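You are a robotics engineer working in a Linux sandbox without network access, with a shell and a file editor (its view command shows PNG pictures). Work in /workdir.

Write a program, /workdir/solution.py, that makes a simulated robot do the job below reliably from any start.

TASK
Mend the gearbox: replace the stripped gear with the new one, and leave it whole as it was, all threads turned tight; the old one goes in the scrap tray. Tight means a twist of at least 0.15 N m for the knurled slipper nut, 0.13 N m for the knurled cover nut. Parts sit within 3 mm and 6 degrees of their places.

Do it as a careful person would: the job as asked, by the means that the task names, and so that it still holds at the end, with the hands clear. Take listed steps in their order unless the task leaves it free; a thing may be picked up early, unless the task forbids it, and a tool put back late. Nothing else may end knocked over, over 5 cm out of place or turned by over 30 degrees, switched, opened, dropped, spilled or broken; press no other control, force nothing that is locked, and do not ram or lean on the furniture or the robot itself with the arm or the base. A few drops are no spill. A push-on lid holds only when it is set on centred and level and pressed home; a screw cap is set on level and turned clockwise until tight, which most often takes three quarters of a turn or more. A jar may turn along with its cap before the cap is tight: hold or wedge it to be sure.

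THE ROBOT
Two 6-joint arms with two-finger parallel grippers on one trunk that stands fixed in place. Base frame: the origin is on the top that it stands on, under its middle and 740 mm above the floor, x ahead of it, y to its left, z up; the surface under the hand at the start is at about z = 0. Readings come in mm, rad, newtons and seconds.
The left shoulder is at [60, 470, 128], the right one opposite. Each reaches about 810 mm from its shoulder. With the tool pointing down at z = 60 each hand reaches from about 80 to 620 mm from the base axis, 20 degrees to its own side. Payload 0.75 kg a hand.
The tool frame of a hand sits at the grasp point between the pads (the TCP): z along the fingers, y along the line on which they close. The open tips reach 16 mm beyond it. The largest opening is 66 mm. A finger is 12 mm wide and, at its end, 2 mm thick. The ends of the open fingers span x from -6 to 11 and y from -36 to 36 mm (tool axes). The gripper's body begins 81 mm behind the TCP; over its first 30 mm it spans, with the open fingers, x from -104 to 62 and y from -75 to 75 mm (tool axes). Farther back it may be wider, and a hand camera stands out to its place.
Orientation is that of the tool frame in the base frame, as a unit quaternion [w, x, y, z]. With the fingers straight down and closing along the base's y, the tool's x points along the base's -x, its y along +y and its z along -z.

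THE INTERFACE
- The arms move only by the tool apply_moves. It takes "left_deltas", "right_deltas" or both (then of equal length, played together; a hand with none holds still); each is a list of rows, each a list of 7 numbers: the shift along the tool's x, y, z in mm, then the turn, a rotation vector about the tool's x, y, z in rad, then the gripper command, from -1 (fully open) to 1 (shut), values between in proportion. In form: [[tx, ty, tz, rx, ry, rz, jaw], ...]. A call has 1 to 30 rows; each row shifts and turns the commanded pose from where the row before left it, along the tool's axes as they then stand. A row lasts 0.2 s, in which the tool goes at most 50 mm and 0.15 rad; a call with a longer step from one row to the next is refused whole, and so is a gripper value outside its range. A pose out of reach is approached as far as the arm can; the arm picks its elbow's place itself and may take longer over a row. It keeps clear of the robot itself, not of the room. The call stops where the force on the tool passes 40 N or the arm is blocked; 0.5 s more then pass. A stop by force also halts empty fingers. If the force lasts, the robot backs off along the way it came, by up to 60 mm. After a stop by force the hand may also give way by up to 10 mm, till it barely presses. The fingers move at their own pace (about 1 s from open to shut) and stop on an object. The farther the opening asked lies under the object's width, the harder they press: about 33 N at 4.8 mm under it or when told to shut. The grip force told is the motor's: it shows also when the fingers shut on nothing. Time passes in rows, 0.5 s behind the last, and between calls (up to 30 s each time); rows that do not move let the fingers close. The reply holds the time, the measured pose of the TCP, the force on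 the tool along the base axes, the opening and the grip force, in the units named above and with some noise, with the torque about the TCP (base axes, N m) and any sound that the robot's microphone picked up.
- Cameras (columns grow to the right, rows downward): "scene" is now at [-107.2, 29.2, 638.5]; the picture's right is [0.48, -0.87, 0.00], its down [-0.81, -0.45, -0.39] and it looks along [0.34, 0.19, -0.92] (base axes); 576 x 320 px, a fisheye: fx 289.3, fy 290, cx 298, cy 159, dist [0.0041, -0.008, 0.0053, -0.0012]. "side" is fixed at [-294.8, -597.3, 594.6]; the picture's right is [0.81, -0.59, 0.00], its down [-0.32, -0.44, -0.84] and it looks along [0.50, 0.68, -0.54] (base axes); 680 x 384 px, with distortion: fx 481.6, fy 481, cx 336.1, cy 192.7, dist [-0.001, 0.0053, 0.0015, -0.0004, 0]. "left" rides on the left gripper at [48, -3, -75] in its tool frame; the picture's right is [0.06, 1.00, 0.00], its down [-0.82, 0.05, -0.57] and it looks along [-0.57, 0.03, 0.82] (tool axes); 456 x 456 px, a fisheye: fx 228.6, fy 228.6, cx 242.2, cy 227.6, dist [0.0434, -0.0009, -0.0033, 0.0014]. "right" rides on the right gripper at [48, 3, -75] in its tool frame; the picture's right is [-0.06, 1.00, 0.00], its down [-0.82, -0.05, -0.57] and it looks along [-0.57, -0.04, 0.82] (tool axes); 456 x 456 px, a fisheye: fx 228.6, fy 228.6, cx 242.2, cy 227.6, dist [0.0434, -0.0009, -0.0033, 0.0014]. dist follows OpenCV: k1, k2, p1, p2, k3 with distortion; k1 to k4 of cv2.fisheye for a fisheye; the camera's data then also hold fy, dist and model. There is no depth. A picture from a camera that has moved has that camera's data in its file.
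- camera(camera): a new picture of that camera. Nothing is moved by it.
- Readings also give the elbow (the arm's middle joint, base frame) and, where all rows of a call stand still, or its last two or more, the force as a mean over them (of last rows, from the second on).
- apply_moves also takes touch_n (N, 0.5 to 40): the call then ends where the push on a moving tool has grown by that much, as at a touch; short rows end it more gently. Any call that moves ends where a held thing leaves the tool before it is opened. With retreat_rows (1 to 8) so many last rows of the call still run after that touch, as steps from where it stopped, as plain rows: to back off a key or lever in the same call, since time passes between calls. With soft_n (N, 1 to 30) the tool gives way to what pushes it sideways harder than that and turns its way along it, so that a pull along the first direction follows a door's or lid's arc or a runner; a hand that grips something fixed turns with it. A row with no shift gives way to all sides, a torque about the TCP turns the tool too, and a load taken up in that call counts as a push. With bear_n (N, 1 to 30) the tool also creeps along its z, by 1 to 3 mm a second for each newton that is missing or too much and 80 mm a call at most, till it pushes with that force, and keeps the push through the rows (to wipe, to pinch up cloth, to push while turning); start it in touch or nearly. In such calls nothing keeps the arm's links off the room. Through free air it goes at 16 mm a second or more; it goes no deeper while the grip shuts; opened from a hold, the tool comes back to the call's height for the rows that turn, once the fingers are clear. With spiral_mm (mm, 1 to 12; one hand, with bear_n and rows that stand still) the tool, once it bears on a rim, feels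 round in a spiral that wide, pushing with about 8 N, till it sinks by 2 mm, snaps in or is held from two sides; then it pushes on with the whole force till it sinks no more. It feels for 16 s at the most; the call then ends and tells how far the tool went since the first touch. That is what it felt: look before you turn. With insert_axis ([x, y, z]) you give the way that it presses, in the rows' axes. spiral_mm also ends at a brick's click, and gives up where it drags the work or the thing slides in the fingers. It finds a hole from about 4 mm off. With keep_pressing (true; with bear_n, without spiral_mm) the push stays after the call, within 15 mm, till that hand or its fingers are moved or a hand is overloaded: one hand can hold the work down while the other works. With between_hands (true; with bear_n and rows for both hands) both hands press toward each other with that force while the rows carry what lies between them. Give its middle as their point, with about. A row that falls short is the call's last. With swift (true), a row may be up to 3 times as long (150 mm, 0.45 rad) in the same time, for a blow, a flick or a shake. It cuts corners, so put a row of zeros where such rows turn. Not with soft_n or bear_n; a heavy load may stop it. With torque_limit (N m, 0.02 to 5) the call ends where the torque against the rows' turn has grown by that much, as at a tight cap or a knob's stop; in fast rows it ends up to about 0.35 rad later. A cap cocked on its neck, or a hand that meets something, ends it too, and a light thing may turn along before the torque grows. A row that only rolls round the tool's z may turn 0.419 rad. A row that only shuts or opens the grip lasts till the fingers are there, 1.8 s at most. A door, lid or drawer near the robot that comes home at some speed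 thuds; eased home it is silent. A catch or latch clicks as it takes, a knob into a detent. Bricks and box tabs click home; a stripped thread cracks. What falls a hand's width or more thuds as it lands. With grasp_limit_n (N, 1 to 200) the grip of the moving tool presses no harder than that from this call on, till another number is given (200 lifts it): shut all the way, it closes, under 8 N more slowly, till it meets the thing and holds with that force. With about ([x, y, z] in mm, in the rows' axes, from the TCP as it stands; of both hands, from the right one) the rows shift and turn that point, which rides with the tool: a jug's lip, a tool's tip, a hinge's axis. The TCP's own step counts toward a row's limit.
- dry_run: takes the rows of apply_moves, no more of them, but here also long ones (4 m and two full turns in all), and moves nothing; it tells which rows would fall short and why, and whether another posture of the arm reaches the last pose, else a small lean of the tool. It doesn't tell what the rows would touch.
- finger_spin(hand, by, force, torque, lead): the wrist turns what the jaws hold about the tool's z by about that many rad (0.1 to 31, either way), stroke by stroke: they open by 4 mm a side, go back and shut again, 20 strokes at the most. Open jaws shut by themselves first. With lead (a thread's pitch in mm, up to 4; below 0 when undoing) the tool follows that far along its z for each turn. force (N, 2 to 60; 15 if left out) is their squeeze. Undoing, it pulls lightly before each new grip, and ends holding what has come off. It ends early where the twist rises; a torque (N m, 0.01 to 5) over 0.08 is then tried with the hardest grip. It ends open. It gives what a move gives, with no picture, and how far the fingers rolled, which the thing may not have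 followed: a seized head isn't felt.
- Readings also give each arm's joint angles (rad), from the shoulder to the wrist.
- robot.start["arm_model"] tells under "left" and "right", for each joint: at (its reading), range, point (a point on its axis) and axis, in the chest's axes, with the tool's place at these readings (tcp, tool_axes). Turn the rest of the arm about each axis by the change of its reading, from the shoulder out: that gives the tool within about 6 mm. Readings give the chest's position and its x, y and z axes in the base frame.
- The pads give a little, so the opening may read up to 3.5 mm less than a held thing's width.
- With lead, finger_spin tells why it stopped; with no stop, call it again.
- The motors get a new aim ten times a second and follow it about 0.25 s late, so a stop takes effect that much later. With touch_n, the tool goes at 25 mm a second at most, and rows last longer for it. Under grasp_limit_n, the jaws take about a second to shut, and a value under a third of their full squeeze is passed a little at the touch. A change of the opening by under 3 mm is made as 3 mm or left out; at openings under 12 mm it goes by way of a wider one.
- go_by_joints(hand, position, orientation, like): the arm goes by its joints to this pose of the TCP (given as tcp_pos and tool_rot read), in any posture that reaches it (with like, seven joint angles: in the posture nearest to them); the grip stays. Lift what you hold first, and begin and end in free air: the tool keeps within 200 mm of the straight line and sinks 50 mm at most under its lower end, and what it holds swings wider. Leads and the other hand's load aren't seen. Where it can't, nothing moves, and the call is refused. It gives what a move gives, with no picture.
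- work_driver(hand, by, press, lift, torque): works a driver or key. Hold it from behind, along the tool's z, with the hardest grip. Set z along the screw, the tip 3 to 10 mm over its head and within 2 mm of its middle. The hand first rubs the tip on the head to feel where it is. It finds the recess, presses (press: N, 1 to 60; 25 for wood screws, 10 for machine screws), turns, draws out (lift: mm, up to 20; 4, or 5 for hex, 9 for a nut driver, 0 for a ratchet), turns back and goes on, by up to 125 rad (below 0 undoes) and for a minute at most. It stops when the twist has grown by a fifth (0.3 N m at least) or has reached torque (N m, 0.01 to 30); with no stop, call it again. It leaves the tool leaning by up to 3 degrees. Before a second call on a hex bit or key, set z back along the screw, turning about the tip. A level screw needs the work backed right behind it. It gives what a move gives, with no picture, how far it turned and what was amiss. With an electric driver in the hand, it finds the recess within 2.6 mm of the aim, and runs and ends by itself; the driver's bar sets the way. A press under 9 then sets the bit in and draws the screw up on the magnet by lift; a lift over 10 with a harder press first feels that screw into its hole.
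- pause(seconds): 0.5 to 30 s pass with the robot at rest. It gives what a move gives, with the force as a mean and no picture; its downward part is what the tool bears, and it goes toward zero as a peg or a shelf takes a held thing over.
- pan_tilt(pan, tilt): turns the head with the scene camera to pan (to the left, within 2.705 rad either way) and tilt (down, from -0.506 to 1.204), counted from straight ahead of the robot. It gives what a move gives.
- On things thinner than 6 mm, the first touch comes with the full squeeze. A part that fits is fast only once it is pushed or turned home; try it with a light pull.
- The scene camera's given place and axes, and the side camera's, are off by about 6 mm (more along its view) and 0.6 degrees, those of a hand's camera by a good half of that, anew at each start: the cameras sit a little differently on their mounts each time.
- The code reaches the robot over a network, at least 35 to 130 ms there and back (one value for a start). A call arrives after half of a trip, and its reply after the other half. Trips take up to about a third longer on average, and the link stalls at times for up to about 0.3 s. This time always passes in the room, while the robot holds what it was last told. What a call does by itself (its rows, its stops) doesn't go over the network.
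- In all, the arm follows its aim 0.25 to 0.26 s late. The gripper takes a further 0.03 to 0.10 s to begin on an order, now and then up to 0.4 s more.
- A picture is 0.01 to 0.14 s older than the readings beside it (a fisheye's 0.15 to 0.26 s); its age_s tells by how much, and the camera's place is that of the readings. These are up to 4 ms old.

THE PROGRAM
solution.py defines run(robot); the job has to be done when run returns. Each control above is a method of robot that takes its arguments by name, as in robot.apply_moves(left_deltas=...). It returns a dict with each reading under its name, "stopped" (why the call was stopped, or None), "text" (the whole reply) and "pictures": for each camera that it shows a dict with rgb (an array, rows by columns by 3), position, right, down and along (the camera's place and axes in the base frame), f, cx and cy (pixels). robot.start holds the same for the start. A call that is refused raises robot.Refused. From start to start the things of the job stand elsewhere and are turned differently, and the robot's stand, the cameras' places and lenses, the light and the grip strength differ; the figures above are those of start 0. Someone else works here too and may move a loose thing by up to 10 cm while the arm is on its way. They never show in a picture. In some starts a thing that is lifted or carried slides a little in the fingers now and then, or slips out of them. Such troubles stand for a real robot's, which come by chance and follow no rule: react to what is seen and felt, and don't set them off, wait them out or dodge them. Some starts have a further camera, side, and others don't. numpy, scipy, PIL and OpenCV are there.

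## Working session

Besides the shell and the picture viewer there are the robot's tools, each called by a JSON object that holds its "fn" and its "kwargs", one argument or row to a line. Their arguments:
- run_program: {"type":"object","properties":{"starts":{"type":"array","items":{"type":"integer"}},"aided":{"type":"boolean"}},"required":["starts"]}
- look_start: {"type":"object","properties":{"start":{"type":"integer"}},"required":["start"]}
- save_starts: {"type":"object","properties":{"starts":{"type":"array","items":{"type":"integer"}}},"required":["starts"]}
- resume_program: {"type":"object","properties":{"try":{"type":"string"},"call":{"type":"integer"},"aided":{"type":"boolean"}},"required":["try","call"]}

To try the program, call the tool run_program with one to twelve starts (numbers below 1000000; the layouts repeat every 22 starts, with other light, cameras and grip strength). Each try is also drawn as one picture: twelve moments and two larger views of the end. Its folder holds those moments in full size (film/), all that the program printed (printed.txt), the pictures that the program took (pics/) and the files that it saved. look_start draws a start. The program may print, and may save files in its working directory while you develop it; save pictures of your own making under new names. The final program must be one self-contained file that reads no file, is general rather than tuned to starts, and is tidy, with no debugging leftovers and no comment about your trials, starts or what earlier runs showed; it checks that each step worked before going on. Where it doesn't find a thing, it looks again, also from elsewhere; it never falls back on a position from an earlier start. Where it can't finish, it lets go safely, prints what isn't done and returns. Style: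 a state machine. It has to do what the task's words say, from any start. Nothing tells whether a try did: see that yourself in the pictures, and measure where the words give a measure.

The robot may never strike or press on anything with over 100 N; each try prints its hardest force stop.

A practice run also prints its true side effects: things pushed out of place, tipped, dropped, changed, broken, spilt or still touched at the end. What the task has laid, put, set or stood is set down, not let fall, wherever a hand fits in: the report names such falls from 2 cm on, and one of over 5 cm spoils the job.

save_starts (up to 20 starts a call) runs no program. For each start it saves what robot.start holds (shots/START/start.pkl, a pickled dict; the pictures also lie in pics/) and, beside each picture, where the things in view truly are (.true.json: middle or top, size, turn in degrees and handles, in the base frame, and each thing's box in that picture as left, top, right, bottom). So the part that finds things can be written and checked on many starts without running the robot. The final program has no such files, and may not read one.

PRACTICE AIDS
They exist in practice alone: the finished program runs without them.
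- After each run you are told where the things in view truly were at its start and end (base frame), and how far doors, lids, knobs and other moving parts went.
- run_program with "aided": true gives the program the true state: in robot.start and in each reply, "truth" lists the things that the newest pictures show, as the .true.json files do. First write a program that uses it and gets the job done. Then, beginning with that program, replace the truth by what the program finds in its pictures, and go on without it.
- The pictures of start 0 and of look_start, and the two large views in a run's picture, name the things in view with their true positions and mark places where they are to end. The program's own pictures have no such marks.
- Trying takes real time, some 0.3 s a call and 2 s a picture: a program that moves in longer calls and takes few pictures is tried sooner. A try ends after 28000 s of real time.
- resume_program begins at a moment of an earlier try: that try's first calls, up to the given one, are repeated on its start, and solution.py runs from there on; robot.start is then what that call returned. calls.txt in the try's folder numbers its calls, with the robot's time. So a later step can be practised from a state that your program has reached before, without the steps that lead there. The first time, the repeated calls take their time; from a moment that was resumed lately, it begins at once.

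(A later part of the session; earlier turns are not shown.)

```bash
cd /workdir/dev; wc -l src/*.py; cat src/10_math.py src/20_arm.py
```

```text
   93 src/10_math.py
  243 src/20_arm.py
  341 src/30_vision.py
  123 src/40_models.py
   85 src/50_survey.py
  175 src/60_plan.py
 1060 total
"""Replace the stripped gear of the gearbox with the new one.

The scene camera finds the things roughly. The hand cameras then calibrate the arms against them and
guide every grip. A state machine takes the parts off one by one, lays them on the table, swaps the
gear and builds the stack up again. Lengths are in mm, angles in rad.
"""
import time
from collections import Counter, namedtuple

import cv2
import numpy as np
from scipy.ndimage import gaussian_filter, gaussian_filter1d, map_coordinates
from scipy.optimize import least_squares
from scipy.spatial.transform import Rotation

UP = np.array([0.0, 0.0, 1.0])
DEG = np.pi / 180


class Trouble(Exception):
    """A step did not work."""


# ---------------------------------------------------------------- geometry

def rot(vector):
    return cv2.Rodrigues(np.asarray(vector, float))[0]


def rotvec(matrix):
    return cv2.Rodrigues(np.ascontiguousarray(matrix))[0].ravel()


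def wrap(angle):
    return (angle + np.pi) % (2 * np.pi) - np.pi


def nearest_rotation(matrix):
    u, _, vt = np.linalg.svd(matrix)
    return u @ vt


def length(vector):
    return float(np.linalg.norm(vector))


class Pose:
    """A rigid frame: origin p in mm, axes in the columns of R."""

    def __init__(self, p=(0, 0, 0), R=None):
        self.p = np.array(p, float)
        self.R = np.eye(3) if R is None else R

    @staticmethod
    def upright(x, y, z=0.0, yaw=0.0):
        return Pose((x, y, z), rot(UP * yaw))

    def __mul__(self, other):
        return Pose(self.p + self.R @ other.p, self.R @ other.R)

    def __call__(self, points):
        return np.asarray(points, float) @ self.R.T + self.p

    def inv(self):
        return Pose(-self.R.T @ self.p, self.R.T)

    def shifted(self, shift):
        return Pose(self.p + shift, self.R)

    def nudged(self, step):
        """Shifted by step[:3] and turned about its own origin by step[3:], in the outer axes."""
        return Pose(self.p + step[:3], rot(step[3:]) @ self.R)

    def turned(self, angle, centre):
        """Turned about the upright through the centre."""
        turn = rot(UP * angle)
        return Pose(centre + turn @ (self.p - centre), turn @ self.R)

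    def step_to(self, other):
        return np.r_[other.p - self.p, rotvec(other.R @ self.R.T)]

    @property
    def yaw(self):
        return np.arctan2(-self.R[0, 1], self.R[1, 1])

    @property
    def tilt(self):
        return np.arccos(min(1.0, abs(self.R[2, 2])))


def grip_axes(yaw, lean=0.0):
    """Tool axes with the fingers down, leaning about the level line on which they close."""
    return rot(UP * yaw) @ rot((0, lean, 0)) @ np.diag([-1.0, 1.0, -1.0])


# ---------------------------------------------------------------- the arms

JOINTS = [0, 1, 3, 4, 5, 6]
TIP = Pose((2.5, 0, 16))        # the middle between the fingertips, from the TCP
WRIST = Pose((-2.5, 0, -216))   # from the fingertips
WIDEST = 66.0
FULL_GRIP = 200
BASE_TURN_LIMIT = 1.33          # beyond it the arm would meet the trunk
WRIST_REACH = 596.0


class Arm:
    """One arm. Its poses are those of the fingertips, corrected by the calibration."""

    def __init__(self, robot, side):
        self.robot, self.side = robot, side
        model = robot.start['arm_model'][side]
        chest = np.array(robot.start['chest position'], float)
        self.home = np.array(model['at'])[JOINTS]
        self.range = np.array(model['range'])[JOINTS]
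        self.axes = np.array(model['axis'])[JOINTS]
        self.axes /= np.linalg.norm(self.axes, axis=1)[:, None]
        self.pivots = np.array(model['point'])[JOINTS] + chest
        self.tool = Pose(model['tcp'] + chest, nearest_rotation(np.array(model['tool_axes']).T))
        self.shoulder = self.pivots[1]
        self.sign = np.sign(self.shoulder[1])
        self.offset = np.zeros(6)       # true joint angles less the read ones
        self.mount = None               # the camera's pose from the fingertips
        self.jaw, self.stalled = -1.0, False
        self.read(robot.start)
        self.aim, self.sent = self.q.copy(), self.tcp

    # -- kinematics

    def chain(self, q):
        """The TCP's pose at joint angles q, and each joint's axis and pivot."""
        R, t = np.eye(3), np.zeros(3)
        axes, pivots = np.empty((6, 3)), np.empty((6, 3))
        for i, turn in enumerate(q - self.home):
            axes[i], pivots[i] = R @ self.axes[i], R @ self.pivots[i] + t
            R = R @ rot(self.axes[i] * turn)
            t = pivots[i] - R @ self.pivots[i]
        return Pose(t, R) * self.tool, axes, pivots

    def jacobian(self, q, point=TIP):
        tcp, axes, pivots = self.chain(q)
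        pose = tcp * point
        return pose, np.vstack([np.cross(axes, pose.p - pivots).T, axes.T])

    def pose_at(self, q):
        return self.chain(q + self.offset)[0] * TIP

    @property
    def pose(self):
        return self.pose_at(self.q)

    def bearing(self, point):
        return np.arctan2(point[1] - self.shoulder[1], point[0] - self.shoulder[0])

    def roll(self, pose):
        """How far the hand is turned at the pose from pointing away from the shoulder."""
        return wrap(pose.yaw - self.bearing(pose(WRIST.p)))

    def spare(self, pose):
        """How far inside the arm's reach the pose lies."""
        wrist = pose(WRIST.p)
        out = length((wrist - self.shoulder)[:2])
        base_turn = -self.sign * self.bearing(wrist) - self.offset[0]
        return min((BASE_TURN_LIMIT - base_turn) * out, WRIST_REACH - length(wrist - self.shoulder), out - 120)

    def solve(self, pose, seed=None):
        """Joint readings that put the fingertips at the pose, or None if it is out of reach."""
        if self.spare(pose) < -4:
            return None
        if seed is None:
            q = np.array([-self.sign * self.bearing(pose(WRIST.p)), 0.3, 1.1, 0, 1.7, 0])
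            tcp, axes, _ = self.chain(q)
            q[5] = rotvec(pose.R @ tcp.R.T) @ axes[5]
        else:
            q = seed + self.offset
        for _ in range(40):
            at, J = self.jacobian(q)
            step = np.linalg.lstsq(J, at.step_to(pose), rcond=None)[0]
            size = np.abs(step).max()
            q += step * min(1.0, 0.3 / (size + 1e-12))
            if size < 1e-5:
                q -= self.offset
                return q if self.within_range(q) else None
        return None

    def within_range(self, q):
        return np.all(q > self.range[:, 0] + 0.03) and np.all(q < self.range[:, 1] - 0.03)

    def read(self, reply):
        """Take in the readings; the TCP's pose refines the rounded joint angles."""
        self.reply = reply
        w, x, y, z = reply[self.side + '_tool_rot']
        self.tcp = Pose(reply[self.side + '_tcp_pos'], Rotation.from_quat([x, y, z, w]).as_matrix())
        q = np.array(reply[self.side + '_joint angles'])[JOINTS]
        at, J = self.jacobian(q, Pose())
        weight = 1 / np.array([0.12] * 3 + [0.001] * 3)
        system = np.vstack([J * weight[:, None], np.eye(6) / 0.0006])
        self.q = q + np.linalg.lstsq(system, np.r_[at.step_to(self.tcp) * weight, np.zeros(6)], rcond=None)[0]
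        self.gap = reply[self.side + '_finger_gap']
        self.twist = -self.tcp.R[:, 2] @ reply[self.side + '_torque']      # counterclockwise from above

    # -- motion

    def friction(self, q):
        """The middle and the half width of the band in which each joint rests behind its aim."""
        reach = np.linalg.norm((self.chain(q)[2][4] - self.shoulder)[:2]) / 400
        return np.array([0, -7.5 * reach, 0, 0, 0, 0]) / 1000, np.array([2, 10.5 * reach, 5.4, 1.7, 1.7, 2]) / 1000

    def send(self, aims, **options):
        """Play joint aims, a row each, or more where the step is long. False after a stop on torque."""
        rows, aim, scale = [], self.aim, 3 if options.get('swift') else 1
        for goal in aims:
            step = self.chain(aim)[0].step_to(self.chain(goal)[0])
            count = int(max(length(step[:3]) / 45, length(step[3:]) / 0.145) / scale) + 1
            rows += [aim + (goal - aim) * (i + 1) / count for i in range(count)]
            aim = goal
        for first in range(0, len(rows), 30):
            deltas = []
            for aim in rows[first:first + 30]:
                tcp = self.chain(aim)[0]
                step = self.sent.inv() * tcp
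                deltas.append([float(v) for v in (*step.p, *rotvec(step.R), self.jaw)])
                self.aim, self.sent = aim, tcp
            self.read(self.robot.apply_moves(**{self.side + '_deltas': deltas}, **options))
            stopped = self.reply['stopped']
            if stopped:
                self.aim, self.sent = self.q.copy(), self.tcp
                if 'torque' not in stopped:
                    raise Trouble(stopped)
                return False
        return True

    def follow(self, path, free=True, **options):
        """Run through joint readings, with the aim led by the friction of each joint that moves.

        In free air, where the arm stops tells how far the command has drifted from our record of it.
        """
        steps = np.diff([self.q, *path], axis=0)
        aims, way, steady = [], np.zeros(6), np.zeros(6)
        for i, q in enumerate(path):
            ahead = steps[i:i + 3].sum(0)
            now = np.where(np.abs(ahead) > 3e-4, np.sign(ahead), way)
            steady = np.where(now * way < 0, -3, steady + 1)
            way = now
            sag, band = self.friction(q)
            aims.append(q + sag + way * band)
        aims += aims[-1:] * (3 if np.abs(steps.sum(0)).max() > 0.02 else 2)
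        done = self.send(aims + [q + sag], **options)
        if done and free:
            lag = q + way * band - self.q
            drift = np.where((steady > 0) & (way != 0), 0.75 * (lag - way * band), lag - np.clip(lag, -band, band))
            self.aim = self.aim - drift
            self.sent = self.chain(self.aim)[0]
        return done

    def track(self, poses):
        path, q = [], self.q
        for pose in poses:
            q = self.solve(pose, q)
            if q is None:
                raise Trouble(f'the {self.side} hand cannot reach {np.round(pose.p)}')
            path.append(q)
        return path

    def line(self, targets, step):
        """Poses on the way through the targets; the wrist goes straight and the hand keeps its lean."""
        poses, at = [], self.pose
        for target in targets:
            first, last = at(WRIST.p), target(WRIST.p)
            turn = self.roll(target) + self.bearing(last) - self.roll(at) - self.bearing(first)
            tilt = rotvec(rot(-UP * turn) @ target.R @ at.R.T)
            count = int(max(length(target.p - at.p) / step, abs(turn) / 0.13, length(tilt) / 0.1)) + 1
            for share in np.arange(1, count + 1) / count:
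                axes = rot(UP * turn * share) @ rot(tilt * share) @ at.R
                poses.append(Pose(first + (last - first) * share, axes) * WRIST.inv())
            at = target
        return poses

    def move(self, *targets, step=30.0, free=True):
        self.follow(self.track(self.line(targets, step)), free)

    def at_height(self, z, pose=None):
        """The pose at that height, or as high as the arm reaches there."""
        pose = pose or self.pose
        lowest = min(z, pose.p[2])
        while z > lowest and self.spare(Pose([*pose.p[:2], z], pose.R)) < 0:
            z -= 2
        return Pose([*pose.p[:2], z], pose.R)

    def centre(self, target, within, tries):
        """In free air, work off what is left of the way to the target."""
        for _ in range(tries):
            at, J = self.jacobian(self.q + self.offset)
            miss = at.step_to(target)
            if length(miss[:3]) > 8:
                raise Trouble(f'something is in the way of the {self.side} hand')
            if length(miss[:2]) < within and abs(miss[2]) < 1.2 and length(miss[3:]) < 0.014:
                return
            step = np.linalg.solve(J, miss)
            step[3:] *= np.abs(step[3:]) > 0.007
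            miss[2] *= abs(miss[2]) > 0.8
            step[:3] = np.linalg.solve(J[:3, :3], miss[:3] - J[:3, 3:] @ step[3:])
            step[:3] *= np.abs(step[:3]) * np.linalg.norm(J[:3, :3], axis=0) > within / 1.8
            self.follow([self.q + step])

    def press(self, depth):
        """Sink by the soft shoulder joint alone, which bears with a few newtons at most. Gives the way made."""
        at, J = self.jacobian(self.q + self.offset)
        step = np.eye(6)[1] * -depth / J[2, 1]
        self.follow([self.q + step * share for share in (1 / 3, 2 / 3, 1)], free=False)
        return at.p[2] - self.pose.p[2]

    def turn(self, angle, centre, rise=0.0, step=0.28, free=False, **options):
        """Turn the hand about the upright through the centre. Gives the angle made."""
        at, count = self.pose, int(abs(angle) / step) + 1
        shares = np.arange(1, count + 1) / count
        path = self.track([at.turned(angle * share, centre).shifted(UP * rise * share) for share in shares])
        self.stalled = not self.follow(path, free, swift=step > 0.14, **options)
        return self.roll(self.pose) - self.roll(at) + self.bearing(self.pose(WRIST.p)) - self.bearing(at(WRIST.p))

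    def open(self, gap):
        self.jaw = float(np.clip(1 - 2 * gap / WIDEST, -1, 1))
        self.send([self.aim])

    def shut(self, force=FULL_GRIP):
        self.jaw = 1.0
        self.send([self.aim], grasp_limit_n=force)

    def look(self):
        time.sleep(0.2)
        shot = Shot(self.robot.camera(camera=self.side)['pictures'][self.side])
        if self.mount is None:
            self.mount = (self.tcp * TIP).inv() * shot.camera
        shot.camera = self.pose * self.mount
        shot.mask_hand(self.mount, self.gap)
        return shot
```

```bash
cd /workdir/dev; cat src/30_vision.py src/40_models.py
```

```text
# ---------------------------------------------------------------- pictures

FINGER = np.array([[12.4, 18.6, -38], [4.85, 2, 0], [4.85, 0, 0], [-4.85, 0, 0], [-21.6, 4.6, -46]])


def finger_outline(gap, side):
    return (FINGER + (0, gap / 2, 0)) * (1, side, 1)


class Shot:
    """A picture, with the camera's pose and colour channels in which the things stand out."""

    def __init__(self, picture):
        self.rgb = picture['rgb']
        self.focal = np.array([picture['f'], picture.get('fy', picture['f'])])
        self.centre = np.array([picture['cx'], picture['cy']])
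        self.dist = picture['dist']
        axes = np.array([picture['right'], picture['down'], picture['along']], float).T
        self.camera = Pose(picture['position'], nearest_rotation(axes))
        self.size = np.array(self.rgb.shape[1::-1])
        self.masked = np.zeros(self.rgb.shape[:2], np.uint8)
        self.channels = {}

    def channel(self, name):
        if name.startswith('not '):
            return -self.channel(name[4:])
        if name not in self.channels:
            r, g, b = np.moveaxis(self.rgb.astype(np.float32), 2, 0)
            grey = (r + g + b) / 3
            self.channels[name] = {
                'R': lambda: np.log(r + 30), 'G': lambda: np.log(g + 30), 'B': lambda: np.log(b + 30),
                'light': lambda: np.log(grey + 12),
                'dark': lambda: -np.log(grey + 12),
                'black': lambda: -grey / 100,
                'blue': lambda: (b - r) / (grey + 25),
                'yellow': lambda: (r - b) / (grey + 25) * 1.3,
                'red': lambda: (r - g) / (grey + 25),
                'green': lambda: (g - (r + b) / 2) / (grey + 25) * 1.5}[name]()
        return self.channels[name]

    def slopes(self, name):
        if (name, 'slopes') not in self.channels:
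            clear = self.masked == 0
            clear[[0, -1]] = clear[:, [0, -1]] = False
            self.channels[name, 'slopes'] = [gaussian_filter(self.channel(name), 1.6, order=order) * clear
                                             for order in ((0, 1), (1, 0))]
        return self.channels[name, 'slopes']

    def colour(self, points):
        """The median colour at those of the points that are in view."""
        pixels = self.project(points)
        index = np.round(pixels[self.shows(pixels)]).astype(int)
        return np.median(self.rgb[index[:, 1], index[:, 0]], 0) + 1.0 if len(index) else np.ones(3)

    def lens(self, points):
        """Pixels of points given in the camera's axes."""
        radius = np.hypot(points[..., 0], points[..., 1]) + 1e-9
        angle = np.arctan2(radius, points[..., 2])
        bent = angle * np.polyval([*self.dist[::-1], 1], angle ** 2)
        return points[..., :2] * (bent / radius)[..., None] * self.focal + self.centre

    def project(self, points):
        return self.lens(self.camera.inv()(points))

    def mask_hand(self, mount, gap):
        """Mask what the fingers and the lens's rim hide."""
        width, height = self.size
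        rows, columns = np.mgrid[:height, :width]
        masked = (np.hypot(columns - self.centre[0], rows - self.centre[1]) > 255) | (rows > 385)
        masked = masked.astype(np.uint8)
        for side, border in ((-1, 0), (1, width)):
            corners = finger_outline(gap, side)
            corners[4] += (corners[4] - corners[3]) * 0.15
            dense = np.vstack([np.linspace(a, b, 6) for a, b in zip(corners, corners[1:])])
            line = self.lens(mount.inv()(dense))
            polygon = np.vstack([[border, line[0, 1] - 10], line, [line[-1, 0], height], [border, height]])
            cv2.fillPoly(masked, [np.round(polygon).astype(np.int32)], 1)
        self.masked = cv2.dilate(masked, cv2.getStructuringElement(cv2.MORPH_ELLIPSE, (7, 7)))

    def shows(self, pixels):
        inside = np.all((pixels > 5) & (pixels < self.size - 6), axis=-1)
        index = np.clip(np.round(pixels).astype(int), 0, self.size - 1)
        return inside & (self.masked[index[..., 1], index[..., 0]] == 0)

    def find_edges(self, channel, pixels, normals, reach):
        """The steepest fall of the channel along each normal: its pixel and a weight."""
        steps = np.arange(-reach - 2, reach + 2.01, 0.5)
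        across = normals[:, ::-1] * (-1, 1)
        grid = (pixels[:, None, None] + normals[:, None, None] * steps[:, None, None]
                + across[:, None, None] * np.array([-1.2, 0, 1.2])[:, None])
        falls = []
        for name in ('R', 'G', 'B') if channel == 'any' else (channel,):
            values = map_coordinates(self.channel(name), [grid[..., 1], grid[..., 0]], order=1, mode='nearest')
            falls.append(-2 * gaussian_filter1d(values.mean(2), 1.6, axis=1, order=1, mode='nearest'))
        fall = np.sqrt(np.mean(np.square(falls), 0)) if channel == 'any' else falls[0]
        peak = (fall >= np.roll(fall, 1, 1)) & (fall >= np.roll(fall, -1, 1)) & (np.abs(steps) <= reach)
        score = np.minimum(fall, 0.25) * peak * np.exp(-0.6 * (steps / reach) ** 2)
        best, row = np.clip(score.argmax(1), 1, len(steps) - 2), np.arange(len(pixels))
        before, top, after = fall[row, best - 1], fall[row, best], fall[row, best + 1]
        finer = np.clip(0.5 * (before - after) / np.minimum(before - 2 * top + after, -1e-9), -1, 1)
        found = pixels + normals * (steps[best] + finer / 2)[:, None]
        return found, np.clip((top - 0.012) / 0.04, 0, 1) * peak[row, best]


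class Prism:
    """An upright convex piece of a thing. Its rim is looked for as a fall of one channel outward.

    rim: 'outline' (far top and near foot), 'top', 'far', 'near' or None. A hole hides nothing.
    """

    def __init__(self, outline, foot, top, channel=None, rim=None, solid=True):
        self.points, self.normals = outline
        self.foot, self.top, self.channel, self.rim, self.solid = foot, top, channel, rim, solid
        self.faces = np.vstack([np.c_[self.normals, np.zeros(len(self.normals))], UP, -UP])
        self.depths = np.r_[(self.points * self.normals).sum(1), top, -foot]

    def edge(self, eye):
        """Rim points that are seen from the eye, their outward normals and their tangents."""
        near = ((eye[:2] - self.points) * self.normals).sum(1) > 0
        z = np.where(near & (self.rim != 'top'), self.foot, self.top)
        keep = {'far': ~near, 'near': near}.get(self.rim, np.ones(len(z), bool))
        return np.c_[self.points, z][keep], self.faces[:-2][keep], np.cross(UP, self.faces[:-2][keep])

    def distance(self, points):
        return (points @ self.faces.T - self.depths).max(-1)

    def hides(self, eye, points, margin):
        room = self.depths + margin - self.faces @ eye
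        rate = (points - eye) @ self.faces.T
        with np.errstate(all='ignore'):
            at = room / rate
        enter = np.maximum(np.where(rate < 0, at, 0).max(1), 0)
        leave = np.where(rate > 0, at, 1).min(1)
        return enter < np.minimum(leave, 1 - (2 * margin + 0.5) / np.linalg.norm(points - eye, axis=1))


class Easel(Prism):
    """The leaflet: a sheet that leans back from the front edge of its base, which shows from behind."""

    def __init__(self, from_behind=False, width=420.0, depth=193.0, height=265.0, lean=30 * DEG):
        super().__init__(rectangle(width, depth), 0, height, 'any' if from_behind else 'light', 'outline')
        side, back, slope = np.eye(3)[0], np.eye(3)[1], np.array([0, np.sin(lean), np.cos(lean)])
        front, up = -back * depth / 2, slope * height / slope[2]
        across, along = np.linspace(-0.47, 0.47, 20)[:, None] * width * side, np.linspace(0.05, 0.95, 12)[:, None]
        runs = [(front + across, -slope, side), (front + up + across, slope, side)]
        runs += [(front + along * up + out * width / 2, out, slope) for out in (side, -side)]
        if from_behind:
            runs += [(across - front, back, side)]
            runs += [(front + along * depth * back + out * width / 2, out, back) for out in (side, -side)]
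        self.border = [np.vstack([np.broadcast_to(run[i], run[0].shape) for run in runs]) for i in range(3)]
        face = np.cross(side, slope)
        self.faces, self.depths = np.vstack([self.faces, face]), np.r_[self.depths, face @ front]

    def edge(self, eye):
        return self.border


def circle(radius, x=0.0, y=0.0, count=36):
    angles = (np.arange(count) + 0.5) * 2 * np.pi / count
    normals = np.c_[np.cos(angles), np.sin(angles)]
    return normals * radius + (x, y), normals


def rectangle(length, width, corner=0.0, x=0.0):
    points, normals = [], []
    for side in (1, -1):
        for along in np.linspace(-0.47, 0.47, 16):
            points.append((x + along * (length - 2 * corner), side * width / 2))
            normals.append((0.0, side))
        for along in np.linspace(-0.45, 0.45, 10):
            points.append((x + side * length / 2, along * (width - 2 * corner)))
            normals.append((side, 0.0))
    return np.array(points), np.array(normals)


def egg(x0, r0, x1, r1):
    """The hull of two circles on the x axis."""
    split = np.arccos((r0 - r1) / (x1 - x0))
    large, small = np.linspace(split, 2 * np.pi - split, 26), np.linspace(-split, split, 10)
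    angles = np.r_[large, small, [split] * 9, [-split] * 9]
    share = np.r_[[0] * 26, [1] * 10, np.linspace(0.1, 0.9, 9), np.linspace(0.1, 0.9, 9)]
    normals = np.c_[np.cos(angles), np.sin(angles)]
    return normals * (r0 + (r1 - r0) * share)[:, None] + np.c_[x0 + (x1 - x0) * share, 0 * share], normals


def hidden(shot, points, things):
    """Which of the points lie behind one of the things, each a model and its pose."""
    behind = np.zeros(len(points), bool)
    for model, place in things:
        back = place.inv()
        for prism in model:
            if prism.solid:
                behind |= prism.hides(back(shot.camera.p), back(points), 1.2)
    return behind


class Edges:
    """Rim points of a model as a shot should show them, and where it does show them."""

    def __init__(self, shot, model, pose, others=()):
        self.shot = shot
        to_camera = shot.camera.inv() * pose
        eye = to_camera.inv().p
        found, channels = [np.zeros((3, 0, 3))], []
        for prism in model:
            if prism.rim is None:
                continue
            edge = np.array(prism.edge(eye))
            seen = shot.shows(shot.lens(to_camera(edge[0])))
            for other in model:
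                if other is not prism and other.solid and seen.any():
                    seen &= ~other.hides(eye, edge[0], 0.6)
            found.append(edge[:, seen & ~hidden(shot, pose(edge[0]), others)])
            channels += [prism.channel] * found[-1].shape[1]
        (self.points, outward, tangents), self.channels = np.concatenate(found, 1), np.array(channels)
        self.pixels = shot.lens(to_camera(self.points))
        along = shot.lens(to_camera(self.points + 0.2 * tangents)) - self.pixels
        out = shot.lens(to_camera(self.points + 0.2 * outward)) - self.pixels
        self.normals = along[:, ::-1] * (1, -1) / np.linalg.norm(along, axis=1)[:, None]
        self.normals *= np.sign((self.normals * out).sum(1))[:, None]
        self.found, self.weights = self.pixels.copy(), np.zeros(len(self.points))

    def match(self, reach):
        for channel in set(self.channels):
            own = self.channels == channel
            self.found[own], self.weights[own] = self.shot.find_edges(
                channel, self.pixels[own], self.normals[own], reach)
        return self

    def misses(self, to_camera):
        return ((self.shot.lens(to_camera(self.points)) - self.found) * self.normals).sum(1)

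    def scores(self, pixels):
        """How well the picture's edges back each of many sets of pixels for the points."""
        index = np.clip(np.round(pixels).astype(int), 0, self.shot.size - 1)
        total = np.zeros(len(pixels))
        for channel in set(self.channels):
            own = self.channels == channel
            x, y = index[:, own, 0], index[:, own, 1]
            dx, dy = self.shot.slopes('light' if channel == 'any' else channel)
            fall = -dx[y, x] * self.normals[own, 0] - dy[y, x] * self.normals[own, 1]
            total += np.clip(np.abs(fall) if channel == 'any' else fall, 0, 0.06).sum(1)
        return total


class Fit:
    """The pose of a model that best matches a shot, near a guess.

    spread: how far each of the six freedoms may be off the guess (mm, rad; in the base axes).
    """

    def __init__(self, shot, model, guess, spread, others=(), reaches=(6, 4, 2.5, 2)):
        spread, state, back = np.asarray(spread, float), np.zeros(6), shot.camera.inv()
        self.pose, self.good, self.count = guess, 0, 0
        for reach in reaches:
            edges = self.edges = Edges(shot, model, self.pose, others).match(reach)
            if len(edges.points) < 6:
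                return
            for _ in range(4):
                def misses(x):
                    return edges.misses(back * guess.nudged(x * spread))
                miss = misses(state)
                slope = np.stack([(misses(state + unit) - miss) / 1e-3 for unit in np.eye(6) * 1e-3], 1)
                weight = edges.weights / (1 + (miss / (0.25 * reach)) ** 2) / (0.5 * reach) ** 2
                information = slope.T @ (slope * weight[:, None]) + np.eye(6)
                state = state - np.linalg.solve(information, slope.T @ (weight * miss) + state)
            self.pose = guess.nudged(state * spread)
        self.good = int(((np.abs(edges.misses(back * self.pose)) < 0.9) & (edges.weights > 0.3)).sum())
        self.count = len(edges.points)

    @property
    def share(self):
        return self.good / max(self.count, 1)


def search(shot, model, guesses, shift, step, others=(), count=1):
    """The best few poses on a level grid about each of the guesses."""
    shifts = np.arange(-(shift // step), shift // step + 1) * step
    shifts = np.array([(x, y, 0) for x in shifts for y in shifts])
    scores = np.zeros((len(guesses), len(shifts)))
    for guess, row in zip(guesses, scores):
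        edges = Edges(shot, model, guess, others)
        row += edges.scores(shot.project(guess(edges.points) + shifts[:, None]))
    places, best = np.array([guess.p for guess in guesses])[:, None] + shifts, []
    for _ in range(count):
        i, j = np.unravel_index(scores.argmax(), scores.shape)
        best.append(guesses[i].shifted(shifts[j]))
        scores[np.linalg.norm(places - places[i, j], axis=-1) < 4 * step] = -1
    return best


def turns(pose, span, step):
    """The pose turned about its upright by up to span degrees either way."""
    return [pose.turned(angle * DEG, pose.p) for angle in np.arange(-(span // step), span // step + 1) * step]


def fit_fingers(shots, mount):
    """The camera's pose from the fingertips, by the fingers' outlines in shots with their gaps."""
    spread = np.array([4, 4, 5] + [0.35 * DEG] * 3)

    def samples(gap):
        points, tangents = [], []
        for side in (1, -1):
            corners = finger_outline(gap, side)
            for i, shares in ((0, np.linspace(0.2, 0.9, 10)), (2, np.linspace(0.25, 0.8, 5)),
                              (3, np.linspace(0.06, 1, 14))):
                run = corners[i + 1] - corners[i]
                points.append(corners[i] + run * shares[:, None])
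                tangents.append(np.tile(run * side, (len(shares), 1)))
        return np.vstack(points), np.vstack(tangents)

    def outline(shot, gap, camera):
        points, tangents = samples(gap)
        pixels = shot.lens(camera.inv()(points))
        along = shot.lens(camera.inv()(points + 0.01 * tangents)) - pixels
        return points, pixels, along[:, ::-1] * (-1, 1) / np.linalg.norm(along, axis=1)[:, None]

    grid = np.mgrid[-8:8.1:1, -8:8.1:1, -14:14.1:2].reshape(3, -1).T @ mount.R.T
    total = 0
    for shot, gap in shots[:3]:
        points, _, normals = outline(shot, gap, mount)
        pixels = shot.lens(mount.inv()(points - grid[:, None]))
        dark = shot.channel('black')
        inner, outer = (map_coordinates(dark, (pixels + s * normals)[..., ::-1].transpose(2, 0, 1), order=1)
                        for s in (-2, 2))
        total = total + np.clip(inner - outer, 0, 0.5).sum(1)
    state = np.r_[grid[total.argmax()], 0, 0, 0] / spread
    for reach in (4, 2, 2):
        matches = []
        for shot, gap in shots:
            points, pixels, normals = outline(shot, gap, mount.nudged(state * spread))
            matches.append((shot, points, normals, *shot.find_edges('black', pixels, normals, reach)))

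        def misses(x):
            back = mount.nudged(x * spread).inv()
            return np.concatenate([((shot.lens(back(points)) - found) * normals).sum(1) * weights
                                   for shot, points, normals, found, weights in matches] + [0.3 * x])
        state = least_squares(misses, state, loss='cauchy', f_scale=0.25 * reach).x
    return mount.nudged(state * spread)


# ---------------------------------------------------------------- the things

STUD_X = 56.0       # the cover's stud, from the shaft along the gearbox
NEW_GEAR_X = 48.0   # the new gear's peg, from the middle of the board
BOARD_TOP, TRAY_FLOOR = 6.0, 4.0

CASE = [
    Prism(rectangle(175, 101, x=-3), 4, 10, 'dark', 'outline', solid=False),
    Prism(egg(0, 35.8, 55.5, 18.1), 62.8, 66, 'blue', 'outline'),
    Prism(circle(7, -52, count=16), 56, 76.7, 'light', 'top'),
    Prism(circle(3.9, -52, count=12), 56, 76.7, 'dark', 'top', solid=False),
    Prism(circle(33, -45), 8, 56),
    Prism(egg(-3, 24, 42, 22), 8, 60)]
SHAFT = Prism(circle(4, count=12), 66, 131)
FITTINGS = [SHAFT, Prism(circle(4, STUD_X, count=12), 66, 109), Prism(circle(9, 35, count=12), 66, 84)]
COVER_BODY = Prism(egg(0, 33.4, STUD_X, 15.6), 0, 33, 'light', 'top')
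BOARD = [Prism(rectangle(181, 121), 2, 6, 'yellow', 'outline', solid=False)]
TRAY = [Prism(rectangle(148.6, 109.4, 14), 23, 24.5, 'red', 'far'),
        Prism(rectangle(147, 106.8, 14), 3.8, 5, 'red', 'near', solid=False)]


def placed(model, x, z):
    """The model's pieces moved along x and up."""
    return [Prism((p.points + (x, 0), p.normals), p.foot + z, p.top + z, p.channel, p.rim, p.solid)
            for p in model]


def bore(radius, top, channel='any', x=0.0):
    return Prism(circle(radius, x, count=18), 0, top, channel, 'top', solid=False)


THINGS = {
    'gearbox': (CASE + placed([COVER_BODY, Prism(circle(14.6), 33, 72, 'light', 'top')], 0, 66)
                + placed([Prism(circle(9.5, count=24), 0, 13, 'blue', 'outline')], STUD_X, 99)),
    'board': BOARD, 'tray': TRAY}
LEAFLET = [Easel()]

Thread = namedtuple('Thread', 'pitch turns tight')      # turns: from tight till it lies loose on the tip

# A gate is where a part that is lowered may land on something instead of slipping over it: the height of its
# foot there, how far it must sink to be through, and the offsets (x, y, twist) at which to try.
Gate = namedtuple('Gate', 'z sink offsets loose')
SHIFTS = [(0, 0, 0)] * 2 + [(r * np.cos(a), r * np.sin(a), 0) for r, count in ((1.4, 6), (2.5, 8))
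                            for a in np.arange(count) * 2 * np.pi / count]
SHAFT_TIP = Gate(131, 4, SHIFTS, True)
PINION = Gate(84, 4, [(0, 0, a * DEG) for a in (0, 2.2, -2.2, 1.1, -1.1, 3.3)], False)
UNDER_KNOB = Gate(101, 4, SHIFTS, True)
STUD_HOLE = Gate(82, 4, [(x / 2, 0, y / STUD_X) for x, y, _ in SHIFTS], True)


class Part:
    """A part that comes off the gearbox: what it is, and what we know of where it is.

    Heights count from its foot. The fingers are `width` apart on it and cover `pinch`, from and to a height.
    `face` is the height of the rims that locate it best, `seat` that of its foot in the gearbox.
    """

    def __init__(self, name, model, width, pinch, face, seat, tint=None, x=0.0, gates=(SHAFT_TIP,), thread=None):
        self.name, self.model, self.width, self.pinch, self.face = name, model, width, pinch, face
        self.seat, self.tint, self.x, self.gates, self.thread = seat, tint, x, gates, thread
        self.radius = np.linalg.norm(model[0].points, axis=1).max()
        self.round = self.radius < 30
        self.where = 'mounted'      # or 'held', 'loose' or 'lost'
        self.rise = 0.0             # over its seat, while mounted
        self.pose = None            # while loose; while lost, where it was last
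        self.grip = self.held = None
        self.tight = self.askew = False

    @property
    def opening(self):
        return min(WIDEST, self.width + (10 if self.thread else 14))

    @property
    def free_rise(self):
        return self.thread.pitch * self.thread.turns if self.thread else 0.0

    @property
    def clear(self):
        """The height of its foot at which it passes over the gearbox."""
        return 148.0 if self.x else 142.0

    def grasp(self, at, yaw, lean):
        """The fingertips' pose on the part standing at a pose. A nut is taken on the wrist's own axis."""
        low, high = self.pinch
        middle = at.p + UP * ((low + high) / 2 + 5 * abs(np.sin(lean)))
        return Pose(middle, grip_axes(yaw, lean)) * Pose((TIP.p[0] if self.thread else 1.0, 0, (high - low) / 2))

    def carried(self, to, yaw):
        """The fingertips' pose that brings the held part to a pose; a round one keeps to the hand's yaw."""
        if not self.round:
            yaw = to.yaw - (Pose(R=grip_axes(0, self.grip.lean)) * self.held).yaw
        axes = grip_axes(yaw, self.grip.lean)
        return Pose(to.p - axes @ self.held.p, axes)

    def levelled(self, pose):
        return Pose.upright(*(pose(UP * self.face) - UP * self.face), pose.yaw)


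def make_parts():
    """The parts in the order in which they come off, and last the new gear."""
    def gear(name, tint):
        model = [Prism(circle(27, count=40), 0, 10, 'any', 'top'), Prism(circle(15.5), 10, 12), bore(4.25, 12)]
        return Part(name, model, 55, (3, 9), 11, 74, tint, gates=(SHAFT_TIP, PINION))

    return [
        Part('cover nut', [Prism(circle(9.3, count=28), 4, 13, 'blue', 'outline'), bore(2.8, 13)],
             19, (4, 13), 13, 99, (25, 70, 150), STUD_X, [Gate(108.5, 1.3, SHIFTS, True)], Thread(1.0, 6.5, 0.13)),
        Part('cover', [COVER_BODY, Prism(circle(16.5), 33, 72), bore(3.5, 33, 'dark', STUD_X)],
             32.3, (52, 70), 33, 66, None, 0, (UNDER_KNOB, STUD_HOLE)),
        Part('slipper nut', [Prism(circle(11, count=28), 3.2, 10.7, 'red', 'outline'), bore(4, 11)],
             21.8, (3, 11), 11, 121, (220, 35, 25), 0, [Gate(131, 1.3, SHIFTS, True)], Thread(1.25, 6.3, 0.15)),
        Part('collar', [Prism(circle(10.2, count=28), 4, 6.5, 'yellow', 'outline'), bore(4.05, 7)],
             19, (1.5, 7), 7, 114, (220, 160, 45)),
        Part('spring', [Prism(circle(6.9, count=24), 3.5, 12, 'green', 'outline'), bore(4.8, 11.5, 'not green')],
             13.8, (4, 12), 11.5, 101, (40, 120, 50)),
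        Part('pressure plate', [Prism(circle(19), 0, 3.5, 'any', 'top'),
                                Prism(circle(9.7, count=24), 3.5, 11, 'any', 'far'), bore(4.25, 11)],
             18.6, (6, 11), 7, 90, (180, 175, 175)),
        Part('friction disc', [Prism(circle(20.6), 1, 3.8, 'red', 'outline'), bore(4.15, 4)],
             39.5, (-0.5, 4), 4, 86, (210, 85, 50)),
        gear('stripped gear', (200, 165, 105)), gear('new gear', (240, 235, 225))]
```

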